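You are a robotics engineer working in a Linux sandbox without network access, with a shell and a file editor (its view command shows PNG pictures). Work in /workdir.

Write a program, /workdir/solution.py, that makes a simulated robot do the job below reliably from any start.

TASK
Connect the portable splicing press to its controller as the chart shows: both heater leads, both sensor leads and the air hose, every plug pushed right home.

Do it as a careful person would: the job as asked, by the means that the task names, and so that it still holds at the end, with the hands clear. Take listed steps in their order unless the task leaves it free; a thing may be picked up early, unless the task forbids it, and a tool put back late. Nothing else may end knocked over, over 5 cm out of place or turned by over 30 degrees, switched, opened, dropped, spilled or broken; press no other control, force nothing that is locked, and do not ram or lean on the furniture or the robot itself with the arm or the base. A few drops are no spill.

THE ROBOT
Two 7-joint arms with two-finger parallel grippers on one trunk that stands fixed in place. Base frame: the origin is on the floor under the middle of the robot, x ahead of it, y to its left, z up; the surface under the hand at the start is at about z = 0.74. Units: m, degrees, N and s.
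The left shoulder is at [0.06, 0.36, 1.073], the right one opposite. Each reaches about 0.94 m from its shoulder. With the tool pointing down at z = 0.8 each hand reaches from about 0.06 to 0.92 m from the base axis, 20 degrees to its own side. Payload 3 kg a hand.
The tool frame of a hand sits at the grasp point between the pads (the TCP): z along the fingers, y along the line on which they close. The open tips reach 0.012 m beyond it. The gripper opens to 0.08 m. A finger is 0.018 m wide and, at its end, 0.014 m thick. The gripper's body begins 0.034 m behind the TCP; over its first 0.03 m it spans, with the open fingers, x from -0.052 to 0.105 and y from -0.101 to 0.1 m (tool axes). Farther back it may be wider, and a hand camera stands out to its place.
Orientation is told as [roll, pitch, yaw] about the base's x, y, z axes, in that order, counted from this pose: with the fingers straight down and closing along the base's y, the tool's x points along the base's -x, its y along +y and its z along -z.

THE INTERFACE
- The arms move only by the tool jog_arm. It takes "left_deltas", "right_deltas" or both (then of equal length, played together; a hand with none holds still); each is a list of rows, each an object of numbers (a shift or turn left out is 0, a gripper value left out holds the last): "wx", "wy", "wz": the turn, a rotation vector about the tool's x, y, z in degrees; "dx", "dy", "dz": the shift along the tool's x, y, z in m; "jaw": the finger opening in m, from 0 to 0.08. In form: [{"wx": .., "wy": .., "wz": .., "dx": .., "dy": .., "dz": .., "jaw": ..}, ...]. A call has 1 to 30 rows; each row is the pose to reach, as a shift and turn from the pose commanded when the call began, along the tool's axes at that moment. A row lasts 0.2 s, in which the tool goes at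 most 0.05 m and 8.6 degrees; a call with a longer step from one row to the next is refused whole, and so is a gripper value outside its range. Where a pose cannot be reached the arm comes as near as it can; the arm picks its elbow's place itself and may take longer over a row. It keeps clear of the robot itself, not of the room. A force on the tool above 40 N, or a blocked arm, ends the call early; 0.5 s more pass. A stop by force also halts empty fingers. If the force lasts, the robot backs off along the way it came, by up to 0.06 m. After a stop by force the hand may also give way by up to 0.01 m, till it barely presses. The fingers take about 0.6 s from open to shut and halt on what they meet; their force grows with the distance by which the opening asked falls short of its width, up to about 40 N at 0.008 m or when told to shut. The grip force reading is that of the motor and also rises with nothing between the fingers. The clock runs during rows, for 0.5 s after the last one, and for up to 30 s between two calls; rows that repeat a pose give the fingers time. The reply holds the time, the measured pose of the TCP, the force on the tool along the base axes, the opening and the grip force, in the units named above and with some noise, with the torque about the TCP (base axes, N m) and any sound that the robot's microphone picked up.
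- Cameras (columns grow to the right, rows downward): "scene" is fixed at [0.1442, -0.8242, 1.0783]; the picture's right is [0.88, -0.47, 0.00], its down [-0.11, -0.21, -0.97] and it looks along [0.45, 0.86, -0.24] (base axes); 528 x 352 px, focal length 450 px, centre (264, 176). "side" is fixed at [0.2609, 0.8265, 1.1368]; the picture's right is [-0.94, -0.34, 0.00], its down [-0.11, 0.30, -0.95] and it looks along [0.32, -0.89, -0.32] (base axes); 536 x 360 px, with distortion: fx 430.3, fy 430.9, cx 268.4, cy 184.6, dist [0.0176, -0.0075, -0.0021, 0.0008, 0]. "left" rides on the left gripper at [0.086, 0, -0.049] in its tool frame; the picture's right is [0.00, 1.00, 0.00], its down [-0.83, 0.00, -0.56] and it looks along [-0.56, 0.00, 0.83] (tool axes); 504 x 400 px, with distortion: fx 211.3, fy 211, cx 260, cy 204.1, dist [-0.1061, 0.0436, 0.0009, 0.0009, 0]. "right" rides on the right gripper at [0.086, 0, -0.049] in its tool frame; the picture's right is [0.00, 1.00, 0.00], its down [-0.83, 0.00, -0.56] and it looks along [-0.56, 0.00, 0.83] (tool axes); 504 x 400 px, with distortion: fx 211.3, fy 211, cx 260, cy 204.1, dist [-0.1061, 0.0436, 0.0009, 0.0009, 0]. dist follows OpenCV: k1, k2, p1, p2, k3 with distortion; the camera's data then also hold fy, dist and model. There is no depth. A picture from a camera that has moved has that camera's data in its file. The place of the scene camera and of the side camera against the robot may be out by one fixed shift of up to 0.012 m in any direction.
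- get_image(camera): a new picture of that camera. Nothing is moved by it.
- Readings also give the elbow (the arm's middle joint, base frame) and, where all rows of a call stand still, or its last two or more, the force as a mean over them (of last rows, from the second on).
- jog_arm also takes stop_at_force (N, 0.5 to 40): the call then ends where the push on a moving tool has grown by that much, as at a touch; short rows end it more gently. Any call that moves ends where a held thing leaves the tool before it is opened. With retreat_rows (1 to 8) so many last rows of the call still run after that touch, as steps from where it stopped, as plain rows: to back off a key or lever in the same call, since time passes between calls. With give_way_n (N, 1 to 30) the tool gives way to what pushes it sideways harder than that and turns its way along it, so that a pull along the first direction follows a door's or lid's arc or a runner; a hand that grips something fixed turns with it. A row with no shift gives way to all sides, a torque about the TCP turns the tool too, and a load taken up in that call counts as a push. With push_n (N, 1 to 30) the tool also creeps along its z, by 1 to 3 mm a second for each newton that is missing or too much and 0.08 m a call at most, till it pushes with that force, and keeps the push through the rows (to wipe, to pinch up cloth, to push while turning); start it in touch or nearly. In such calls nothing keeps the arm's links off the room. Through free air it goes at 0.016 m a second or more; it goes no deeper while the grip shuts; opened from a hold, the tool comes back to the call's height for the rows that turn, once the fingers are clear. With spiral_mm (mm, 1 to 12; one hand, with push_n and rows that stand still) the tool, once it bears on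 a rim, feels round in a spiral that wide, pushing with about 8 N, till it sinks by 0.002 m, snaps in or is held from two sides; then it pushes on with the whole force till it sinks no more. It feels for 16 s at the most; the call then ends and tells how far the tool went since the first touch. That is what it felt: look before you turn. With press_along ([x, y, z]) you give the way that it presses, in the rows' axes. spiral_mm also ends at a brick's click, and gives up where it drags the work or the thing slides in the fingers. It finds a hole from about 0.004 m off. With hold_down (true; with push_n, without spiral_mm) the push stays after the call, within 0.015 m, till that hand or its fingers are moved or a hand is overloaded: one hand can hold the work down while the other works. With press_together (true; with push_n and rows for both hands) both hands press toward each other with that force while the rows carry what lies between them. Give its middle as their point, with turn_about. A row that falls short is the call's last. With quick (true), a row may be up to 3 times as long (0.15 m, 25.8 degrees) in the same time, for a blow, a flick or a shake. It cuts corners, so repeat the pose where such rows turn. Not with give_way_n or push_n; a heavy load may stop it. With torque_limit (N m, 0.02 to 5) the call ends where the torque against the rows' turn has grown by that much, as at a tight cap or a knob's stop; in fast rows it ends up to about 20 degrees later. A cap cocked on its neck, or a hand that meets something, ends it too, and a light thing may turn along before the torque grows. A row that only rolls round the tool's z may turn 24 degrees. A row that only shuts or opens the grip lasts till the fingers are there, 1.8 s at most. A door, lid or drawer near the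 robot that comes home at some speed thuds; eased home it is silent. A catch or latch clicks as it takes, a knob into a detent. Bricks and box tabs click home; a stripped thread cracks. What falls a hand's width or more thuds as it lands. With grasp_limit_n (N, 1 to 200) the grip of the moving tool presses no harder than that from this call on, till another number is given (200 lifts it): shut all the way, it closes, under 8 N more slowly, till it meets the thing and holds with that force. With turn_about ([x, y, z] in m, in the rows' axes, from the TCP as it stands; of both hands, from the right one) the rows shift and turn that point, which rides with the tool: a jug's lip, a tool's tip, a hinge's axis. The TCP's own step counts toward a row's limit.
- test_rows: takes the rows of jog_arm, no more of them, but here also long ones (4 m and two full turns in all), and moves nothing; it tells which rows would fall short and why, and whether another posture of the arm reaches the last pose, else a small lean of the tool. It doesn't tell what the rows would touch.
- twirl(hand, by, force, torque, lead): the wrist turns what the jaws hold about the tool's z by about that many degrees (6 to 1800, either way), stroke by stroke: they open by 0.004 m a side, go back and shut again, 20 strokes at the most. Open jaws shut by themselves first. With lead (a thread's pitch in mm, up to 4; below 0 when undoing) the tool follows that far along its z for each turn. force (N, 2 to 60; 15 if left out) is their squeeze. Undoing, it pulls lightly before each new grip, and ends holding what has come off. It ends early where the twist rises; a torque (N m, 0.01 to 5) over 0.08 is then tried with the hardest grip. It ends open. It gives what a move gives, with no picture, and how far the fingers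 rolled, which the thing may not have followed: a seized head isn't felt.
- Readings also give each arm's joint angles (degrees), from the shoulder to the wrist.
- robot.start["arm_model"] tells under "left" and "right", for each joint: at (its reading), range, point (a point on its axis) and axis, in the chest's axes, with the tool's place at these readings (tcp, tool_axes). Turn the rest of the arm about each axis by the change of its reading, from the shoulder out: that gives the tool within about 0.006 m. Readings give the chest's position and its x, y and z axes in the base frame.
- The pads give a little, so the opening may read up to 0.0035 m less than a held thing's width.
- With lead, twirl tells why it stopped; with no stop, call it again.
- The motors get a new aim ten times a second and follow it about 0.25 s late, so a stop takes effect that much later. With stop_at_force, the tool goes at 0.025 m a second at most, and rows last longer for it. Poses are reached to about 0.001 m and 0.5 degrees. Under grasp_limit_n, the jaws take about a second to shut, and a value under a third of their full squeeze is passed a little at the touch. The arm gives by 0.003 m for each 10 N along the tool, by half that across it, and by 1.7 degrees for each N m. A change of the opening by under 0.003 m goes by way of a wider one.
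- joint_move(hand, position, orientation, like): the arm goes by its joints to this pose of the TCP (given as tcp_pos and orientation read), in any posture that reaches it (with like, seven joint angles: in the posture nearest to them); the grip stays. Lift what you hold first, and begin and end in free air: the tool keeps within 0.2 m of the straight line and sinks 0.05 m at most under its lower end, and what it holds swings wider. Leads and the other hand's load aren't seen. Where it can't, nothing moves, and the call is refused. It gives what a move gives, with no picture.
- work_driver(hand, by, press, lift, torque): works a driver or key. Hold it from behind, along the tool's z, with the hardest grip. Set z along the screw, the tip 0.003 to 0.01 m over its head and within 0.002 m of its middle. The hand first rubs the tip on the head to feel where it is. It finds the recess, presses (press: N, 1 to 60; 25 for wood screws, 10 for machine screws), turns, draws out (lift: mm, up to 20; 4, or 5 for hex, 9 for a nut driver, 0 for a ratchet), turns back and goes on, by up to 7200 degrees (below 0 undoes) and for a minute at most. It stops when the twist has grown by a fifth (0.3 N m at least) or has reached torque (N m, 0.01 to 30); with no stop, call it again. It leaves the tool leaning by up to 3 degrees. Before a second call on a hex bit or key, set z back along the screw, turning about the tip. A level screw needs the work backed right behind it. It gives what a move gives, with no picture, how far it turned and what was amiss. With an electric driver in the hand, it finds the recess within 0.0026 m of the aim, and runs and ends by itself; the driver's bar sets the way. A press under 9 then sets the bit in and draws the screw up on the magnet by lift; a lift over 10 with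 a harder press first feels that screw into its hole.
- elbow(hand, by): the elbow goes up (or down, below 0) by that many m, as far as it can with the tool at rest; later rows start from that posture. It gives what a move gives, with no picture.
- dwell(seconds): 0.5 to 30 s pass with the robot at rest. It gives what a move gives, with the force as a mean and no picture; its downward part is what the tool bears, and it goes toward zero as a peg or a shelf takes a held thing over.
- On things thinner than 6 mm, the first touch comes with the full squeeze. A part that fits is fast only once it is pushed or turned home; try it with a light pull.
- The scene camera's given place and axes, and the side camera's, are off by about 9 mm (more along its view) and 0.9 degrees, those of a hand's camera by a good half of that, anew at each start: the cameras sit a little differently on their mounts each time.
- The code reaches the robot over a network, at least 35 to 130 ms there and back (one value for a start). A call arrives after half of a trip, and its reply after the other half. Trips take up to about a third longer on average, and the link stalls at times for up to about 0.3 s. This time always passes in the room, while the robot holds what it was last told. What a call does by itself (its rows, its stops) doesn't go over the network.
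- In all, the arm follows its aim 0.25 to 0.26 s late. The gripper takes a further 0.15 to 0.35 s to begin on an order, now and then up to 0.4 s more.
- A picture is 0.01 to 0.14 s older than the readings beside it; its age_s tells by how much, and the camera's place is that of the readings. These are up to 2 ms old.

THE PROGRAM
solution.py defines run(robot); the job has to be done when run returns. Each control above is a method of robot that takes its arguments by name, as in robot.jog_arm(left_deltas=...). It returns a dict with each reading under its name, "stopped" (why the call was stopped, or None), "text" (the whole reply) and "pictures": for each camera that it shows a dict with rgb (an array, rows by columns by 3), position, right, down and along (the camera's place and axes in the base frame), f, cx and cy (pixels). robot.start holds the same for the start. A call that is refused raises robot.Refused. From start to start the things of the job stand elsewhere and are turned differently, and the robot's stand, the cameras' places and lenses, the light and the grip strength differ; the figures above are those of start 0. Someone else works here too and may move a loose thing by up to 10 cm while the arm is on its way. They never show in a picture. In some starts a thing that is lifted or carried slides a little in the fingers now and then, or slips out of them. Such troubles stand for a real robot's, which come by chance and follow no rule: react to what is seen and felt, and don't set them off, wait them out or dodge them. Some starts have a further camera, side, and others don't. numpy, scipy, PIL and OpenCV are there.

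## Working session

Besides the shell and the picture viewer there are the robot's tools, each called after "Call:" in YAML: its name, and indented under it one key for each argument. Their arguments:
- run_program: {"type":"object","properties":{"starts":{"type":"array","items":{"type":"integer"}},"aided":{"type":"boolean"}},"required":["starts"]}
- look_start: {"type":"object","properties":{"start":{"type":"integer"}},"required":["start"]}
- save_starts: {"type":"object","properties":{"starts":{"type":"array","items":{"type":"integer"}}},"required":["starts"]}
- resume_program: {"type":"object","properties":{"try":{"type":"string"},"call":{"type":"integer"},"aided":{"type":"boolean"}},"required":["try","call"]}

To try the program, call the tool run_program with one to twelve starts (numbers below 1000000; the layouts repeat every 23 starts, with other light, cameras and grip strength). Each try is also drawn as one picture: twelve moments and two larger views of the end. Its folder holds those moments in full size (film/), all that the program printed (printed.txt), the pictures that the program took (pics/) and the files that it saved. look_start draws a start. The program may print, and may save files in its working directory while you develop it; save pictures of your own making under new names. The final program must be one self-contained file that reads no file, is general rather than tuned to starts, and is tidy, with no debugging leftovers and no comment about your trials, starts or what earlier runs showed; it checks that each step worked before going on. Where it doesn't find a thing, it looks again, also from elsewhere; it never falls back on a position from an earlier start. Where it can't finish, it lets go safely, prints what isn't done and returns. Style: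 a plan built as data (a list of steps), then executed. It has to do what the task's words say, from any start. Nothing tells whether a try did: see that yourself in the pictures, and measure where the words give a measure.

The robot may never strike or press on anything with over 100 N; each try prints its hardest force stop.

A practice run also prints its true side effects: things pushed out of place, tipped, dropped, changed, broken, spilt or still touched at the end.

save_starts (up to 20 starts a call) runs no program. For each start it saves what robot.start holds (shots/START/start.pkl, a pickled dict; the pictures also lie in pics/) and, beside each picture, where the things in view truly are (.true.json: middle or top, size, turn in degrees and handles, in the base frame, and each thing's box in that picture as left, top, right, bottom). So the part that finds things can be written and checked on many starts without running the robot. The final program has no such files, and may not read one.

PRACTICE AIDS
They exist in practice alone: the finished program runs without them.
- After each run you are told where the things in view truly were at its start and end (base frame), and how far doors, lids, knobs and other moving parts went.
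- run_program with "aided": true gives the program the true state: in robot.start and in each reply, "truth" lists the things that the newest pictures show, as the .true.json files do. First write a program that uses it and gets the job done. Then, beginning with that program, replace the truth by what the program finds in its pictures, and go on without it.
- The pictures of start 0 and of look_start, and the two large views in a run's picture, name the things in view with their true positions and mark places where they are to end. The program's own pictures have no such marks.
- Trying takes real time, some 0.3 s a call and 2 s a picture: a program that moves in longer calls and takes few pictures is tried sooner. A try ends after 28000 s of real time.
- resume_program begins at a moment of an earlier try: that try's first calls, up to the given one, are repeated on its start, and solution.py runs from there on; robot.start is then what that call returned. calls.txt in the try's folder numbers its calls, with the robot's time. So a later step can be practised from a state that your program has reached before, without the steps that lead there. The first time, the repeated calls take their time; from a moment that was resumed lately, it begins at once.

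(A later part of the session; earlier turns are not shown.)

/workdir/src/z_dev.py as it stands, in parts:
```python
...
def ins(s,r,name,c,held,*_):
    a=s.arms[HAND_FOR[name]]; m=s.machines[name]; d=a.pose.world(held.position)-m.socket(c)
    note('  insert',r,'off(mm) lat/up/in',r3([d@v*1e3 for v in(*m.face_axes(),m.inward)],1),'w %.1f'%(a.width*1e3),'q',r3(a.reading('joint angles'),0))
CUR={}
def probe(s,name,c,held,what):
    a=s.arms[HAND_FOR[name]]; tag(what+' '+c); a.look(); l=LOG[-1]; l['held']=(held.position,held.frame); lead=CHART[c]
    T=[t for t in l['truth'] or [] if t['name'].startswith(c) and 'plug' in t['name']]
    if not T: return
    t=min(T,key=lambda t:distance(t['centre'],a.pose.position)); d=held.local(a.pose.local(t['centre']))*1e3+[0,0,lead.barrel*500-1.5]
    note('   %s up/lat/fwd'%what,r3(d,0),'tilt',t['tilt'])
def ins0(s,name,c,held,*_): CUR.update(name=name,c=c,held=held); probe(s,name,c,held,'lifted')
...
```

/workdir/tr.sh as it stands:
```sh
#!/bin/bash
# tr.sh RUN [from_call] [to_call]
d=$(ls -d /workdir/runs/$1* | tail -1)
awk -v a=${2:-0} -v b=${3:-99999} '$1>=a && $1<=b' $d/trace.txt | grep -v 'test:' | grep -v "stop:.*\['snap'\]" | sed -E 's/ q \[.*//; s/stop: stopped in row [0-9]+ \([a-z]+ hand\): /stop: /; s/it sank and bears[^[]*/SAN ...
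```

Call:
run_program:
  starts: [23,25,28,30,10,36]
  aided: true

```text
start 23: the program ran to its end; ended at 271 s after 197 calls; force stops 0; side effects: none; picture: runs/012_start23/film.png
truly, at the start (base frame, m): red heater lead middle [0.647, 0.095, 0.749]; red heater plug middle [0.655, 0.388, 0.75], turned 7.0 degrees; red heater plug middle [0.579, -0.192, 0.75], turned 163.0 degrees; black heater lead middle [0.499, 0.056, 0.745]; black heater plug middle [0.488, 0.353, 0.75], turned 2.0 degrees; black heater plug middle [0.508, -0.24, 0.75], turned -173.0 degrees; blue air hose middle [0.618, -0.013, 0.744]; blue air plug middle [0.602, 0.276, 0.748], turned -8.0 degrees; blue air plug middle [0.633, -0.302, 0.748], turned -6.0 degrees; green sensor lead middle [0.501, -0.137, 0.743]; green sensor plug middle [0.445, 0.151, 0.747], turned 11.0 degrees; green sensor plug middle [0.557, -0.425, 0.747], turned -169.0 degrees; yellow sensor lead middle [0.588, -0.138, 0.743]; yellow sensor plug middle [0.536, 0.151, 0.747], turned 10.0 degrees; yellow sensor plug middle [0.638, -0.426, 0.747], turned -170.0 degrees; portable splicing press middle [0.74, 0.147, 0.824], turned -100.0 degrees
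truly, at the end (base frame, m): red heater lead middle [0.559, 0.098, 0.77]; red heater plug middle [0.684, 0.263, 0.84], turned -104.0 degrees; red heater plug middle [0.568, -0.182, 0.75], turned -177.0 degrees; black heater lead middle [0.551, 0.024, 0.76]; black heater plug middle [0.675, 0.214, 0.785], turned -103.0 degrees; black heater plug middle [0.503, -0.258, 0.75], turned 160.0 degrees; blue air hose middle [0.575, 0.004, 0.78]; blue air plug middle [0.668, 0.159, 0.88], turned -77.0 degrees; blue air plug middle [0.631, -0.26, 0.748], turned -168.0 degrees; green sensor lead middle [0.546, -0.1, 0.766]; green sensor plug middle [0.659, 0.105, 0.84], turned 78.0 degrees; green sensor plug middle [0.546, -0.384, 0.747], turned -169.0 degrees; yellow sensor lead middle [0.584, -0.142, 0.749]; yellow sensor plug middle [0.65, 0.056, 0.785], turned -47.0 degrees; yellow sensor plug middle [0.636, -0.423, 0.747], turned -171.0 degrees; portable splicing press middle [0.74, 0.147, 0.824], turned -100.0 degrees
FAILED 8 the arm fell short of its goal
seated 5 pops 0 real 449

start 25: the program ran to its end; ended at 184 s after 143 calls; force stops 0; side effects: none; picture: runs/012_start25/film.png
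truly, at the start (base frame, m): red heater lead middle [0.553, 0.171, 0.745]; red heater plug middle [0.568, 0.467, 0.75], turned 175.0 degrees; red heater plug middle [0.545, -0.125, 0.75], turned -3.0 degrees; black heater lead middle [0.442, 0.111, 0.745]; black heater plug middle [0.447, 0.408, 0.75], turned -1.0 degrees; black heater plug middle [0.419, -0.184, 0.75], turned 174.0 degrees; blue air hose middle [0.579, 0.097, 0.745]; blue air plug middle [0.577, 0.391, 0.748], turned -180.0 degrees; blue air plug middle [0.579, -0.197, 0.748], turned -8.0 degrees; green sensor lead middle [0.422, -0.018, 0.743]; green sensor plug middle [0.383, 0.273, 0.747], turned 8.0 degrees; green sensor plug middle [0.461, -0.308, 0.747], turned -177.0 degrees; yellow sensor lead middle [0.581, -0.061, 0.745]; yellow sensor plug middle [0.638, 0.142, 0.763], turned 65.0 degrees; yellow sensor plug middle [0.616, -0.348, 0.747], turned 6.0 degrees; portable splicing press middle [0.71, 0.277, 0.824], turned -89.0 degrees
truly, at the end (base frame, m): red heater lead middle [0.553, 0.171, 0.745]; red heater plug middle [0.568, 0.467, 0.75], turned 175.0 degrees; red heater plug middle [0.545, -0.125, 0.75], turned -3.0 degrees; black heater lead middle [0.442, 0.111, 0.745]; black heater plug middle [0.447, 0.408, 0.75], turned -1.0 degrees; black heater plug middle [0.419, -0.184, 0.75], turned 174.0 degrees; blue air hose middle [0.579, 0.097, 0.745]; blue air plug middle [0.577, 0.391, 0.748], turned -180.0 degrees; blue air plug middle [0.579, -0.197, 0.748], turned -8.0 degrees; green sensor lead middle [0.422, -0.018, 0.743]; green sensor plug middle [0.383, 0.273, 0.747], turned 8.0 degrees; green sensor plug middle [0.461, -0.308, 0.747], turned -177.0 degrees; yellow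 sensor lead middle [0.581, -0.061, 0.745]; yellow sensor plug middle [0.638, 0.142, 0.763], turned 65.0 degrees; yellow sensor plug middle [0.616, -0.348, 0.747], turned 6.0 degrees; portable splicing press middle [0.71, 0.277, 0.824], turned -89.0 degrees
FAILED 3 the yellow plug would not go into the press
seated 0 pops 0 real 269

start 28: the program ran to its end; ended at 254 s after 194 calls; force stops 0; side effects: none; picture: runs/012_start28/film.png
truly, at the start (base frame, m): red heater lead middle [0.584, 0.138, 0.744]; red heater plug middle [0.584, 0.435, 0.75], turned 0.0 degrees; red heater plug middle [0.583, -0.158, 0.75], turned 180.0 degrees; black heater lead middle [0.504, 0.142, 0.744]; black heater plug middle [0.504, 0.439, 0.75], turned 0.0 degrees; black heater plug middle [0.503, -0.154, 0.75], turned 180.0 degrees; blue air hose middle [0.628, -0.025, 0.744]; blue air plug middle [0.611, 0.268, 0.748], turned -177.0 degrees; blue air plug middle [0.644, -0.318, 0.748], turned -177.0 degrees; green sensor lead middle [0.465, -0.016, 0.743]; green sensor plug middle [0.443, 0.276, 0.747], turned 4.0 degrees; green sensor plug middle [0.487, -0.309, 0.747], turned -176.0 degrees; yellow sensor lead middle [0.529, 0.06, 0.743]; yellow sensor plug middle [0.518, 0.353, 0.747], turned 2.0 degrees; yellow sensor plug middle [0.54, -0.234, 0.747], turned -178.0 degrees; press controller middle [0.764, -0.076, 0.806], turned -104.0 degrees
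truly, at the end (base frame, m): red heater lead middle [0.592, 0.138, 0.744]; red heater plug middle [0.589, 0.434, 0.75], turned 9.0 degrees; red heater plug middle [0.584, -0.158, 0.75], turned -180.0 degrees; black heater lead middle [0.537, 0.047, 0.748]; black heater plug middle [0.684, 0.269, 0.75], turned 173.0 degrees; black heater plug middle [0.503, -0.216, 0.75], turned 20.0 degrees; blue air hose middle [0.628, -0.025, 0.744]; blue air plug middle [0.611, 0.268, 0.748], turned -177.0 degrees; blue air plug middle [0.644, -0.318, 0.748], turned -177.0 degrees; green sensor lead middle [0.515, 0.01, 0.771]; green sensor plug middle [0.695, 0.197, 0.84], turned -74.0 degrees; green sensor plug middle [0.474, -0.258, 0.747], turned -168.0 degrees; yellow sensor lead middle [0.537, -0.006, 0.75]; yellow sensor plug middle [0.701, 0.148, 0.785], turned 98.0 degrees; yellow sensor plug middle [0.545, -0.272, 0.747], turned -173.0 degrees; portable splicing press middle [0.759, 0.261, 0.824], turned -82.0 degrees
FAILED 5 the black plug would not go into the press
seated 2 pops 0 real 394

start 30: the program ran to its end; ended at 528 s after 363 calls; force stops 0; side effects: none; picture: runs/012_start30/film.png
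truly, at the start (base frame, m): red heater lead middle [0.7, -0.077, 0.745]; red heater plug middle [0.682, 0.216, 0.75], turned -6.0 degrees; red heater plug middle [0.73, -0.369, 0.75], turned -179.0 degrees; black heater lead middle [0.604, -0.063, 0.744]; black heater plug middle [0.606, 0.234, 0.75], turned -1.0 degrees; black heater plug middle [0.6, -0.359, 0.75], turned 179.0 degrees; blue air hose middle [0.714, 0.003, 0.744]; blue air plug middle [0.728, 0.297, 0.748], turned 179.0 degrees; blue air plug middle [0.692, -0.289, 0.748], turned 179.0 degrees; green sensor lead middle [0.569, -0.14, 0.743]; green sensor plug middle [0.568, 0.153, 0.747], turned 0.0 degrees; green sensor plug middle [0.57, -0.434, 0.747], turned -180.0 degrees; yellow sensor lead middle [0.642, -0.03, 0.743]; yellow sensor plug middle [0.642, 0.263, 0.747], turned 0.0 degrees; yellow sensor plug middle [0.642, -0.324, 0.747], turned 180.0 degrees; portable splicing press middle [0.853, 0.172, 0.824], turned -76.0 degrees
truly, at the end (base frame, m): red heater lead middle [0.738, 0.077, 0.816]; red heater plug middle [0.754, 0.256, 0.84], turned -73.0 degrees; red heater plug middle [0.829, -0.071, 0.818], turned 135.0 degrees; black heater lead middle [0.76, 0.021, 0.829]; black heater plug middle [0.766, 0.208, 0.784], turned -31.0 degrees; black heater plug middle [0.829, -0.123, 0.818], turned 166.0 degrees; blue air hose middle [0.754, 0.004, 0.82]; blue air plug middle [0.781, 0.155, 0.88], turned 107.0 degrees; blue air plug middle [0.828, -0.175, 0.815], turned 174.0 degrees; green sensor lead middle [0.745, -0.055, 0.807]; green sensor plug middle [0.795, 0.102, 0.84], turned 94.0 degrees; green sensor plug middle [0.828, -0.227, 0.815], turned 166.0 degrees; yellow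 sensor lead middle [0.765, -0.066, 0.814]; yellow sensor plug middle [0.807, 0.053, 0.785], turned -76.0 degrees; yellow sensor plug middle [0.828, -0.279, 0.814], turned -118.0 degrees
seated 10 pops 0 real 905

start 10: the program ran to its end; ended at 665 s after 547 calls; force stops 0; side effects: none; picture: runs/012_start10/film.png
truly, at the start (base frame, m): red heater lead middle [0.639, 0.081, 0.744]; red heater plug middle [0.642, 0.378, 0.75], turned -1.0 degrees; red heater plug middle [0.636, -0.215, 0.75], turned 179.0 degrees; black heater lead middle [0.557, 0.077, 0.744]; black heater plug middle [0.557, 0.373, 0.75], turned 0.0 degrees; black heater plug middle [0.556, -0.22, 0.75], turned 180.0 degrees; blue air hose middle [0.696, 0.072, 0.744]; blue air plug middle [0.712, 0.365, 0.748], turned 177.0 degrees; blue air plug middle [0.68, -0.221, 0.748], turned 177.0 degrees; green sensor lead middle [0.501, 0.073, 0.743]; green sensor plug middle [0.514, 0.366, 0.747], turned -2.0 degrees; green sensor plug middle [0.488, -0.22, 0.747], turned 177.0 degrees; yellow sensor lead middle [0.595, 0.088, 0.743]; yellow sensor plug middle [0.601, 0.381, 0.747], turned -1.0 degrees; yellow sensor plug middle [0.59, -0.206, 0.747], turned 179.0 degrees; portable splicing press middle [0.841, 0.256, 0.824], turned -86.0 degrees
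truly, at the end (base frame, m): red heater lead middle [0.697, 0.195, 0.82]; red heater plug middle [0.757, 0.355, 0.84], turned 43.0 degrees; red heater plug middle [0.785, 0.036, 0.819], turned 133.0 degrees; black heater lead middle [0.722, 0.142, 0.839]; black heater plug middle [0.761, 0.306, 0.785], turned 85.0 degrees; black heater plug middle [0.78, -0.016, 0.818], turned 178.0 degrees; blue air hose middle [0.713, 0.111, 0.83]; blue air plug middle [0.768, 0.251, 0.879], turned -78.0 degrees; blue air plug middle [0.775, -0.067, 0.815], turned 103.0 degrees; green sensor lead middle [0.705, 0.054, 0.804]; green sensor plug middle [0.772, 0.196, 0.84], turned -78.0 degrees; green sensor plug middle [0.77, -0.119, 0.815], turned 160.0 degrees; yellow sensor lead middle [0.697, 0.026, 0.798]; yellow sensor plug middle [0.776, 0.146, 0.785], turned -84.0 degrees; yellow sensor plug middle [0.765, -0.171, 0.815], turned 160.0 degrees
seated 10 pops 0 real 1082

start 36: the program ran to its end; ended at 547 s after 364 calls; force stops 0; side effects: none; picture: runs/012_start36/film.png
truly, at the start (base frame, m): red heater lead middle [0.731, 0.153, 0.746]; red heater plug middle [0.774, 0.447, 0.75], turned -9.0 degrees; red heater plug middle [0.674, -0.138, 0.75], turned 167.0 degrees; black heater lead middle [0.637, 0.106, 0.744]; black heater plug middle [0.659, 0.401, 0.75], turned -4.0 degrees; black heater plug middle [0.615, -0.19, 0.75], turned 176.0 degrees; blue air hose middle [0.724, 0.072, 0.744]; blue air plug middle [0.724, 0.361, 0.748], turned 163.0 degrees; blue air plug middle [0.732, -0.218, 0.748], turned -7.0 degrees; green sensor lead middle [0.555, 0.118, 0.743]; green sensor plug middle [0.571, 0.411, 0.747], turned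 -3.0 degrees; green sensor plug middle [0.538, -0.175, 0.747], turned 177.0 degrees; yellow sensor lead middle [0.598, -0.012, 0.743]; yellow sensor plug middle [0.621, 0.281, 0.747], turned -4.0 degrees; yellow sensor plug middle [0.575, -0.304, 0.747], turned 176.0 degrees; portable splicing press middle [0.83, 0.198, 0.824], turned -87.0 degrees
truly, at the end (base frame, m): red heater lead middle [0.713, 0.117, 0.817]; red heater plug middle [0.749, 0.298, 0.84], turned -83.0 degrees; red heater plug middle [0.822, -0.057, 0.818], turned 150.0 degrees; black heater lead middle [0.732, 0.065, 0.825]; black heater plug middle [0.751, 0.249, 0.785], turned -84.0 degrees; black heater plug middle [0.819, -0.109, 0.818], turned 162.0 degrees; blue air hose middle [0.735, 0.025, 0.843]; blue air plug middle [0.757, 0.194, 0.88], turned -32.0 degrees; blue air plug middle [0.817, -0.16, 0.815], turned 114.0 degrees; green sensor lead middle [0.738, -0.03, 0.806]; green sensor plug middle [0.76, 0.139, 0.84], turned -84.0 degrees; green sensor plug middle [0.815, -0.212, 0.815], turned 160.0 degrees; yellow sensor lead middle [0.719, -0.068, 0.801]; yellow sensor plug middle [0.763, 0.089, 0.785], turned -88.0 degrees; yellow sensor plug middle [0.812, -0.264, 0.815], turned 161.0 degrees
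seated 10 pops 0 real 864
```

```bash
cd /workdir; ./tr.sh 012_start28 95 | grep -v "stop: touch" | awk '!/TROUBLE/ || !seen[$3$5]++' | head -30; echo; ./tr.sh 012_start23 165 | head; tail -4 runs/012_start23/trace.txt | cut -c1-200; grep insert runs/012_start23/trace.txt | tail -1; echo; for s in 23 28 30 10 36; do grep -hE "lifted|mouth|jam|insert" runs/012_start$s/trace.txt | sed -E 's/ q \[.*//; s/up\/lat\/fwd//; s/off\(mm\) lat\/up\/in//; s/\.0([],])/\1/g; s/, /,/g; s/^ *[0-9]+ +[0-9.]+ +//; s/tilt /t/' | awk '{printf "%s ",$0} /insert/{print ""}' | grep -vE "^lifted \[-?[01],-?[01],-?[01]\] t[0-9]+ mouth \[-?[01],-?[01],-?[01]\] t(0|1|2|89|90|91|88|92) insert True" | sed "s/^/$s: /"; done; echo; grep -h PITCH runs/012_start*/trace.txt | sed -E 's/^ *[0-9]+ +[0-9.]+ +grip //; s/ (firm )?r[0-9].*cost [0-9.]+//' | tr '\n' ';'
```

```text
96 TROUBLE find_plug the black plug was not found
194 FAILED the black plug would not go into the press
194 END

171 laid [0.62,0.392] face -130
180 grip red [0.619,0.395] 63 firm r10.0 face 63 skew 0 lean 30 jaw 33 cost 0.0 [(90,0)]
185 picked firm=True w 18.9 [-19.2,0.1,17.8]
186 lifted up/lat/fwd [1.0,1.0,-0.0] tilt 90
193 mouth up/lat/fwd [0.0,0.0,0.0] tilt 90
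194 insert True [0.2,0.1,0.0] w 18.9
196 STEP 8 connect controller red
197 TROUBLE travel the arm fell short of its goal
197 FAILED the arm fell short of its goal
197 END
 196  269.2 STEP 8 connect controller red
 197  270.8   TROUBLE travel the arm fell short of its goal
 197  270.8 FAILED the arm fell short of its goal
 197  270.8 END
 194  265.7   insert True off(mm) lat/up/in [0.2, 0.1, 0.0] w 18.9 q [19.0, 41.0, -27.0, 105.0, -101.0, -30.0, 106.0]

23: lifted  [0,-1,1] t90 mouth  [0,-1,1] t90 insert True  [-0.7,-0.3,0.2] w 12.6 
23: lifted  [1,-0,1] t92 mouth  [0,-1,1] t91 insert True  [-0.1,-0.8,-0] w 12.6 
23: lifted  [-0,0,-1] t90 mouth  [0,-0,0] t90 insert True  [0.4,0.1,0.5] w 19.0 
23: lifted  [0,0,2] t90 mouth  [0,-0,2] t90 insert True  [0.4,-0.3,-1.4] w 14.6 
23: lifted  [1,1,-0] t90 mouth  [0,0,0] t90 insert True  [0.2,0.1,0] w 18.9 
28: lifted  [2,0,-0] t92 mouth  [3,0,0] t91 insert True  [-0.1,-3,0.4] w 12.8 
28: lifted  [0,1,-1] t90 mouth  [0,-0,-0] t90 insert True  [-0.3,-1,1.5] w 12.6 
30: lifted  [0,1,2] t93 mouth  [1,1,3] t93 insert True  [0.6,-0.2,-2] w 12.5 
30: lifted  [-0,-1,0] t90 mouth  [-0,-0,0] t90 insert True  [-0.2,-0.4,0.4] w 12.9 
30: lifted  [-0,0,-0] t90 mouth  [0,-1,-0] t90 insert True  [-0.3,0.1,0.2] w 19.1 
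30: lifted  [0,-0,3] t90 mouth  [0,-0,3] t90 insert True  [-0.3,-0.1,-2.2] w 14.5 
30: lifted  [-0,1,6] t90 mouth  [-1,0,7] t90 insert True  [0,-0.1,-6] w 18.6 
30: lifted  [-1,-1,-0] t90 mouth  [-0,-0,0] t0 insert True  [1.5,-0.4,-0.6] w 18.8 
30: lifted  [-0,1,-2] t90 mouth  [1,0,-1] t5 insert True  [0.9,1.1,0.3] w 18.5 
30: lifted  [1,0,-1] t90 mouth  [0,-0,-1] t1 insert True  [1.3,-0.1,1.1] w 14.8 
30: lifted  [0,0,-1] t90 mouth  [-0,1,-1] t0 insert True  [0.7,0.2,1.2] w 12.8 
30: lifted  [0,-1,3] t90 mouth  [-1,-1,3] t1 insert True  [1.7,0.2,-3] w 12.7 
10: lifted  [0,-0,1] t90 mouth  [-0,-1,1] t90 insert True  [-0.8,-0.6,-0.9] w 12.5 
10: lifted  [-0,-2,1] t90 mouth  [-1,-2,-0] t90 insert True  [-1.9,-0.5,0.2] w 12.7 
10: lifted  [0,-2,1] t91 mouth  [0,-1,1] t90 insert True  [-1.5,0.1,-0.6] w 18.8 
10: lifted  [-0,-2,4] t90 mouth  [-0,-2,5] t90 insert True  [-1.8,-1.4,-4.7] w 14.4 
10: lifted  [2,1,4] t91 mouth  [1,1,4] t91 insert True  [0.2,-1.6,-3.2] w 18.8 
10: lifted  [2,0,1] t85 mouth  [1,-0,1] t4 jam  [1,0,1] t5 insert True  [-0.1,-0.5,-2.1] w 18.3 
10: lifted  [0,-0,-3] t90 mouth  [0,-0,-4] t0 insert True  [-0.4,-0.1,3.2] w 18.7 
10: lifted  [0,-1,0] t90 mouth  [0,-1,1] t0 insert True  [0.7,-0.2,-1.1] w 14.8 
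10: lifted  [-0,1,-0] t90 mouth  [-0,1,-0] t0 insert True  [-0.5,-0.6,0.1] w 12.7 
10: lifted  [0,1,-0] t90 mouth  [1,1,0] t2 insert True  [-0.7,-0.5,0.2] w 12.3 
36: lifted  [-0,-0,-0] t90 mouth  [0,-0,0] t90 insert True  [-0.2,-1.1,0.3] w 12.6 
36: lifted  [0,1,-0] t90 mouth  [-0,1,-1] t90 insert True  [0.6,-0.7,0.3] w 12.7 
36: lifted  [-0,0,3] t90 mouth  [-1,0,3] t90 insert True  [0.1,-0.7,-2.7] w 18.9 
36: lifted  [0,-1,4] t90 mouth  [-1,-1,4] t90 insert True  [-0.5,-1.3,-3.5] w 14.7 
36: lifted  [0,-2,-0] t90 mouth  [-0,-1,-0] t90 insert True  [-1.6,0.2,-0.1] w 19.0 
36: lifted  [-1,1,1] t89 mouth  [-1,0,1] t0 insert True  [-1.7,-1.1,-0.8] w 18.8 
36: lifted  [-1,-0,5] t89 mouth  [-0,-0,6] t1 insert True  [-0.9,-1.3,-5.4] w 18.7 
36: lifted  [0,-0,6] t90 mouth  [-0,0,6] t1 insert True  [-0.7,0.5,-6.3] w 14.6 
36: lifted  [-0,0,4] t91 mouth  [0,-0,5] t2 insert True  [-0.9,-0.3,-3.9] w 12.9 
36: lifted  [-0,2,1] t90 mouth  [-0,2,1] t1 insert True  [-2.5,-0.7,-0.8] w 12.7 
```

```bash
cd /workdir && ls && wc -l src/p*.py src/z_dev.py && cat src/p0_head.py src/p1_cam.py
```

```text
a.py
ba0.py
cal0.pkl
cals.pkl
dev.py
ikt.py
mk.py
mk_collect.py
mk_truth.py
pics
rs.sh
runs
sh.py
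shots
solution.py
src
start0
t_acc.py
t_b.py
t_b2.py
t_cal.py
t_lay.py
t_mach.py
t_off.py
t_plug.py
tl.py
tr.sh
truth_all.pkl
v
  227 src/p0_head.py
  194 src/p1_cam.py
  162 src/p2_plug.py
  145 src/p3_arm.py
  176 src/p4_plan.py
  292 src/p5_job.py
   75 src/z_dev.py
 1271 total
"""Connect the splicing press to its controller: five leads, ten plugs."""
import re
from dataclasses import dataclass, replace
from functools import lru_cache
from itertools import groupby, islice, product

import cv2
import numpy as np
from scipy.optimize import least_squares
from scipy.spatial.transform import Rotation

UP = np.array([0.0, 0.0, 1.0])
BENCH_Z = 0.74


# ---------------------------------------------------------------- the equipment

@dataclass(frozen=True)
class Lead:
    """A lead and the plug at either end of it; lengths in m."""
    socket: str
    hue: float
    radius: float
    barrel: float
    pin_radius: float
    cord_radius: float


PIN, BOOT, CORD = 0.013, 0.010, 0.54

CHART = {
    "red": Lead("upper heat", 2, 0.010, 0.034, 0.0065, 0.0035),
    "black": Lead("lower heat", None, 0.010, 0.034, 0.0065, 0.0035),
    "blue": Lead("air", 216, 0.008, 0.028, 0.0045, 0.0035),
    "green": Lead("upper sensor", 140, 0.007, 0.028, 0.0032, 0.0022),
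    "yellow": Lead("lower sensor", 50, 0.007, 0.028, 0.0032, 0.0022),
}

# A machine's frame: x away from the robot, y to the left, z up, origin on the bench under AIR.
SOCKETS = {
    "press": {"upper heat": (0, 0.105, 0.100), "lower heat": (0, 0.055, 0.045), "air": (0, 0, 0.140),
              "upper sensor": (0, -0.055, 0.100), "lower sensor": (0, -0.105, 0.045)},
    "controller": {"upper heat": (0, 0.104, 0.0618), "lower heat": (0, 0.052, 0.0618), "air": (0, 0, 0.0618),
                   "upper sensor": (0, -0.052, 0.0618), "lower sensor": (0, -0.104, 0.0618)},
}
INWARD = {"press": (1.0, 0, 0), "controller": (0, 0, -1.0)}
BLOCKS = {
    "press": [((0.0005, -0.150, 0), (0.121, 0.150, 0.157))],
    "controller": [((-0.048, -0.140, 0), (0.092, 0.140, 0.061)), ((0.053, -0.140, 0), (0.092, 0.140, 0.132))],
}
HAND_FOR = {"press": "left", "controller": "right"}
OUTWARD = {"press": 1, "controller": -1}


# ---------------------------------------------------------------- geometry

def unit(v):
    v = np.asarray(v, float)
    return v / np.linalg.norm(v, axis=-1, keepdims=True)


def turn(degrees):
    """Rotation matrix of a rotation vector."""
    return Rotation.from_rotvec(np.asarray(degrees, float), degrees=True).as_matrix()


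def turn_of(matrix):
    return Rotation.from_matrix(matrix).as_rotvec(degrees=True)


def axes(z, x):
    """Frame with this z axis and its x axis as near to x as can be."""
    z = unit(z)
    x = unit(np.asarray(x, float) - np.dot(x, z) * z)
    return np.column_stack([x, np.cross(z, x), z])


def heading(degrees):
    return np.array([np.cos(np.radians(degrees)), np.sin(np.radians(degrees)), 0.0])


def bearing(v):
    return float(np.degrees(np.arctan2(v[1], v[0])))


def distance(a, b):
    return float(np.linalg.norm(np.asarray(a) - b))


def wrapped(degrees, period=360):
    return (degrees + period / 2) % period - period / 2


def box_gaps(points, low, high):
    """Distance of points from an upright box, below zero inside it."""
    out = np.maximum(low - points, points - high)
    return np.linalg.norm(np.maximum(out, 0), axis=-1) + np.minimum(out.max(axis=-1), 0)


@dataclass
class Pose:
    position: np.ndarray
    frame: np.ndarray

    def shifted(self, by):
        return Pose(self.position + by, self.frame)

    def raised_to(self, z):
        return self.shifted(UP * max(z - self.position[2], 0.0))

    def world(self, local):
        return np.asarray(local, float) @ self.frame.T + self.position

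    def local(self, points):
        return (np.asarray(points) - self.position) @ self.frame

    def sees(self, other):
        """The other pose in this one's frame."""
        return Pose(self.local(other.position), self.frame.T @ other.frame)

    def carrying(self, held):
        """The tool pose that brings a thing, held so in the tool's frame, to this pose."""
        frame = self.frame @ held.frame.T
        return Pose(self.position - frame @ held.position, frame)

    def steps_to(self, other, shift, degrees):
        move, twist = other.position - self.position, turn_of(other.frame @ self.frame.T)
        count = int(max(1, np.ceil(np.linalg.norm(move) / shift), np.ceil(np.linalg.norm(twist) / degrees)))
        return [Pose(self.position + move * k / count, turn(twist * k / count) @ self.frame) for k in range(1, count + 1)]


@dataclass
class Box:
    pose: Pose
    low: tuple
    high: tuple

    def gap(self, points):
        return box_gaps(self.pose.local(points), np.array(self.low), np.array(self.high))

    def corners(self):
        return self.pose.world(list(product(*zip(self.low, self.high))))

    def hides(self, eye, points):
        start = self.pose.local(eye)
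        way = self.pose.local(points) - start + 1e-9
        a, b = (self.low - start) / way, (self.high - start) / way
        enters, leaves = np.minimum(a, b).max(axis=-1), np.maximum(a, b).min(axis=-1)
        return (enters < np.minimum(leaves, 1)) & (leaves > 0)


def standing(position, yaw):
    return Pose(np.asarray(position, float), turn(UP * yaw))


@dataclass
class Machine:
    name: str
    origin: np.ndarray
    yaw: float

    @property
    def pose(self):
        return standing(self.origin, self.yaw)

    @property
    def inward(self):
        return self.pose.frame @ INWARD[self.name]

    @property
    def middle(self):
        return np.mean([self.socket(colour) for colour in CHART], axis=0)

    def socket(self, colour):
        return self.pose.world(SOCKETS[self.name][CHART[colour].socket])

    def home(self, colour, roll):
        """A plug's pose in its socket; the side that was its top looks up, or at the robot."""
        top = UP if self.name == "press" else -heading(self.yaw)
        return Pose(self.socket(colour), axes(self.inward, top) @ turn([0, 0, roll]))

    def seated_plug(self, colour):
        return Plug(colour, self.socket(colour) - self.inward * CHART[colour].barrel / 2, self.inward)

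    def face_axes(self):
        left = heading(self.yaw + 90)
        return left, np.cross(self.inward, left)

    def boxes(self):
        return [Box(self.pose, low, high) for low, high in BLOCKS[self.name]]


@dataclass
class Plug:
    """The middle of a plug's barrel and the way its pin points."""
    colour: str
    middle: np.ndarray
    axis: np.ndarray

    @property
    def lead(self):
        return CHART[self.colour]

    @property
    def tip(self):
        return self.at(self.lead.barrel / 2 + PIN)

    @property
    def pose(self):
        """At the barrel's front, with z along the pin and x up."""
        return Pose(self.at(self.lead.barrel / 2), axes(self.axis, [0.001, 0, 1]))

    @property
    def tail(self):
        return self.at(-self.lead.barrel / 2 - BOOT)

    def at(self, along):
        return self.middle + np.multiply.outer(along, self.axis)

    def box(self, margin):
        reach = self.lead.radius + margin
        return Box(self.pose, (-reach, -reach, -self.lead.barrel - BOOT - margin), (reach, reach, 0))

    def rims(self):
        angles = np.linspace(0, 2 * np.pi, 24, endpoint=False)
        circle = np.c_[np.cos(angles), np.sin(angles), 0 * angles] @ self.pose.frame.T * self.lead.radius
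        return np.vstack([self.at(end * self.lead.barrel / 2) + circle for end in (-1, 1)])

# ---------------------------------------------------------------- cameras

class View:
    """A hand camera's picture; mount is the correction of its given place (m) and axes (degrees)."""

    def __init__(self, picture, hand, mount, fingers=()):
        self.picture, self.hand, self.fingers, self.rgb = picture, hand, list(fingers), picture["rgb"]
        given = axes(picture["along"], picture["right"])
        self.eye = np.array(picture["position"], float) + given @ mount[:3]
        self.frame = given @ turn(mount[3:])
        self.focal = np.array([picture["f"], picture.get("fy", picture["f"])], float)
        self.centre = np.array([picture["cx"], picture["cy"]], float)
        self.dist = np.array(picture.get("dist", np.zeros(5)), float)

    def remounted(self, mount):
        return View(self.picture, self.hand, mount, self.fingers)

    def project(self, points):
        """Pixels of points in the base frame; far outside the picture for those behind the lens."""
        c = (np.asarray(points, float) - self.eye) @ self.frame
        depth = np.maximum(c[..., 2], 1e-3)
        x, y = np.clip(c[..., 0] / depth, -4, 4), np.clip(c[..., 1] / depth, -4, 4)
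        k1, k2, p1, p2, k3 = self.dist
        r = x * x + y * y
        bounded = np.minimum(r, 3.0)
        gain = 1 + bounded * (k1 + bounded * (k2 + bounded * k3))
        bent = np.stack([x * gain + 2 * p1 * x * y + p2 * (r + 2 * x * x),
                         y * gain + p1 * (r + 2 * y * y) + 2 * p2 * x * y], axis=-1)
        return bent * self.focal + self.centre

    def rays(self, pixels):
        matrix = np.array([[self.focal[0], 0, self.centre[0]], [0, self.focal[1], self.centre[1]], [0, 0, 1]])
        flat = cv2.undistortPointsIter(np.asarray(pixels, float).reshape(-1, 1, 2), matrix, self.dist, None, None,
                                       (cv2.TERM_CRITERIA_COUNT, 30, 0)).reshape(-1, 2)
        return unit(np.c_[flat, np.ones(len(flat))] @ self.frame.T)

    def at_height(self, pixels, z):
        rays = self.rays(pixels)
        return self.eye + rays * ((z - self.eye[2]) / np.minimum(rays[:, 2], -1e-3))[:, None]

    def sample(self, image, pixels, blend=cv2.INTER_LINEAR):
        pixels = pixels.astype(np.float32)
        return cv2.remap(image, pixels[..., 0], pixels[..., 1], blend)

    def shows(self, pixels, border=3):
        height, width = self.rgb.shape[:2]
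        return ((pixels >= border) & (pixels < [width - border, height - border])).all(axis=-1)


def plane_grid(middle, across, down, columns, rows, pitch):
    a, b = np.meshgrid((np.arange(columns) - (columns - 1) / 2) * pitch, (np.arange(rows) - (rows - 1) / 2) * pitch)
    return middle + a[..., None] * across + b[..., None] * down


# ---------------------------------------------------------------- finding the machines

def socket_template(name, colour, pitch, blur):
    """A socket on its panel: dark hole, bright ring, grey flange with four bright screws. The blur is a
    covariance in the panel's plane."""
    half, fine = int(0.014 / pitch), 3
    line = np.arange(-(half + 6) * fine, (half + 6) * fine + 1) * pitch / fine
    x, y = np.meshgrid(line, line)
    r = np.hypot(x, y)
    face = np.where(r < CHART[colour].pin_radius + 0.0002, 0.1, np.where(r < 0.0097, 1.0, 0.42))
    face[np.hypot(abs(x) - 0.0103, abs(y) - 0.0103) < 0.0012] = 0.9
    face[np.maximum(abs(x), abs(y)) > 0.013] = 1.05 if name == "controller" else 0.3 if colour == "blue" else 0.8
    u, v = np.meshgrid(*[2 * np.pi * np.fft.fftfreq(len(line), pitch / fine)] * 2)
    spread = blur + np.eye(2) * pitch ** 2 / 12
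    soft = np.fft.ifft2(np.fft.fft2(face) * np.exp(-(spread[0, 0] * u * u + 2 * spread[0, 1] * u * v + spread[1, 1] * v * v) / 2))
    return soft.real[6 * fine:-6 * fine:fine, 6 * fine:-6 * fine:fine].astype(np.float32)


def match_socket(view, machine, colour, reach):
    """Pixel and match score of one socket, searched within reach of where it should be."""
    pitch, middle = 0.0007, machine.socket(colour)
    if not view.shows(view.project(middle), 8):
        return None, 0.0
    across, down = machine.face_axes()
    scale = (view.project(middle + 0.001 * np.array([across, down])) - view.project(middle)) / 0.001
    template = socket_template(machine.name, colour, pitch, 0.8 ** 2 * np.linalg.inv(scale @ scale.T + np.eye(2)))
    size = len(template) + 2 * int(reach / pitch)
    grid = plane_grid(middle, across, down, size, size, pitch)
    patch = view.sample(view.rgb, view.project(grid), cv2.INTER_CUBIC).astype(np.float32).mean(axis=2)
    scores = cv2.matchTemplate(patch, template, cv2.TM_CCOEFF_NORMED)
    j, i = np.unravel_index(scores.argmax(), scores.shape)
    if min(i, j) == 0 or max(i, j) == len(scores) - 1:
        return None, 0.0

    def summit(before, top, after):
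        return 0.5 * (before - after) / min(before - 2 * top + after, -1e-9) - (len(scores) - 1) / 2

    shift = (i + summit(*scores[j, i - 1:i + 2])) * across + (j + summit(*scores[j - 1:j + 2, i])) * down
    return view.project(middle + pitch * shift), float(scores[j, i])


def match_sockets(view, machine, reach):
    """The sockets that show clearly, as {colour: pixel}."""
    found = {colour: match_socket(view, machine, colour, reach) for colour in CHART}
    return {colour: pixel for colour, (pixel, score) in found.items() if score > 0.75}


def socket_candidates(view, name, bench):
    """Pixels of everything that looks like a socket of this machine, with match scores."""
    pitch, grey, found = 0.0013, view.rgb.astype(np.float32).mean(axis=2), []
    if name == "press":
        planes = [(np.array([x, view.eye[1], bench + 0.09]), np.cross(UP, heading(yaw)), UP, 700, 260)
                  for x in np.arange(0.56, 0.9, 0.07) for yaw in (-14, 0, 14) if x > view.eye[0] + 0.06]
    else:
        planes = [(np.array([0.75, view.eye[1], bench + 0.061]), heading(90), heading(0), 700, 400)]
    templates = [socket_template(name, colour, pitch, np.diag([0.0012, 0.0018]) ** 2) for colour in ("red", "blue", "green")]
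    for middle, across, down, columns, rows in planes:
        pixels = view.project(plane_grid(middle, across, down, columns, rows, pitch))
        flat = view.sample(grey, pixels)
        flat += np.random.default_rng(0).normal(0, 2, flat.shape).astype(np.float32)
        scores = np.max([cv2.matchTemplate(flat, template, cv2.TM_CCOEFF_NORMED) for template in templates], axis=0)
        half = (rows - len(scores)) // 2
        for j, i in np.argwhere((scores > 0.5) & (scores == cv2.dilate(scores, np.ones((9, 9))))):
            found.append((float(scores[j, i]), pixels[j + half, i + half]))
    kept = []
    for score, pixel in sorted(found, key=lambda f: -f[0]):
        if len(kept) < 30 and all(distance(pixel, other) > 4 for _, other in kept):
            kept.append((score, pixel))
    return np.array([k[0] for k in kept]), np.array([k[1] for k in kept])


def place_machine(view, guess, pixels, free_height):
    """The machine's place that best explains these socket pixels, and the worst miss in pixels."""
    def moved(x):
        return Machine(guess.name, guess.origin + np.r_[x[:2], x[3] * free_height] / 1000, guess.yaw + x[2])

    def misses(x):
        return np.concatenate([view.project(moved(x).socket(c)) - p for c, p in pixels.items()] + [x * 0.003])

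    fit = least_squares(misses, np.zeros(4), diff_step=None)
    return moved(fit.x), float(abs(fit.fun[:-4]).max())


def find_machine(view, name, bench, needed=5):
    """Search a whole picture for the machine's pattern of sockets."""
    scores, pixels = socket_candidates(view, name, bench)
    if len(scores) < needed:
        return None
    layout = np.array(list(SOCKETS[name].values()), float)
    spots = [view.at_height(pixels, bench + z) for z in layout[:, 2]]
    guesses = []
    for i, j in ((0, 4), (0, 3), (1, 4), (1, 3), (0, 2), (2, 4), (0, 1), (1, 2), (2, 3), (3, 4)):
        span = spots[i][:, None] - spots[j][None]
        length = layout[i, 1] - layout[j, 1]
        fits = (abs(np.linalg.norm(span[..., :2], axis=2) - length) < 0.008 + 0.07 * length) & (span[..., 1] > 0.7 * length)
        for a, b in np.argwhere(fits):
            yaw = bearing(span[a, b]) - 90
            origin = (spots[i][a] + spots[j][b]) / 2 - turn(UP * yaw) @ (layout[i] + layout[j]) / 2
            guess = Machine(name, origin, yaw)
            apart = np.linalg.norm(view.project(guess.pose.world(layout))[:, None] - pixels, axis=2)
            guesses.append(((scores * np.exp(-(apart / 5) ** 2)).max(axis=1).sum(), guess))
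    best, best_score = None, 0.0
    for _, machine in sorted(guesses, key=lambda g: -g[0])[:8]:
        for reach in (0.012, 0.004):
            seen = match_sockets(view, machine, reach)
            if len(seen) < 2:
                break
            machine, miss = place_machine(view, machine, seen, True)
        if len(seen) >= needed and miss < 1.5 and abs(machine.origin[2] - bench) < 0.04:
            score = sum(match_socket(view, machine, colour, 0.003)[1] for colour in seen)
            if score > best_score:
                best, best_score = machine, score
    return best


def calibrate(sightings, machines):
    """Fit both camera mounts, the bench height and the machines' places to all socket sightings."""
    hands, names = ("left", "right"), list(machines)

    def unpack(x):
        mounts = {hand: x[6 * k:6 * k + 6] * [1e-3, 1e-3, 1e-3, 0.1, 0.1, 0.1] for k, hand in enumerate(hands)}
        placed = {}
        for k, name in enumerate(names):
            dx, dy, yaw = x[13 + 3 * k:16 + 3 * k]
            origin = np.r_[machines[name].origin[:2] + [dx / 1000, dy / 1000], BENCH_Z + x[12] / 1000]
            placed[name] = Machine(name, origin, machines[name].yaw + yaw)
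        return mounts, placed

    def misses(x):
        mounts, placed = unpack(x)
        rows = [x[:13] * 0.015, x[13:] * 1e-4]
        for view, name, pixels in sightings:
            seen = view.remounted(mounts[view.hand]).project([placed[name].socket(c) for c in pixels])
            rows.append((seen - list(pixels.values())).ravel())
        return np.concatenate(rows)

    fit = least_squares(misses, np.zeros(13 + 3 * len(names)), loss="soft_l1", f_scale=0.4)
    return *unpack(fit.x), float(np.median(abs(fit.fun[len(fit.x):])))
```

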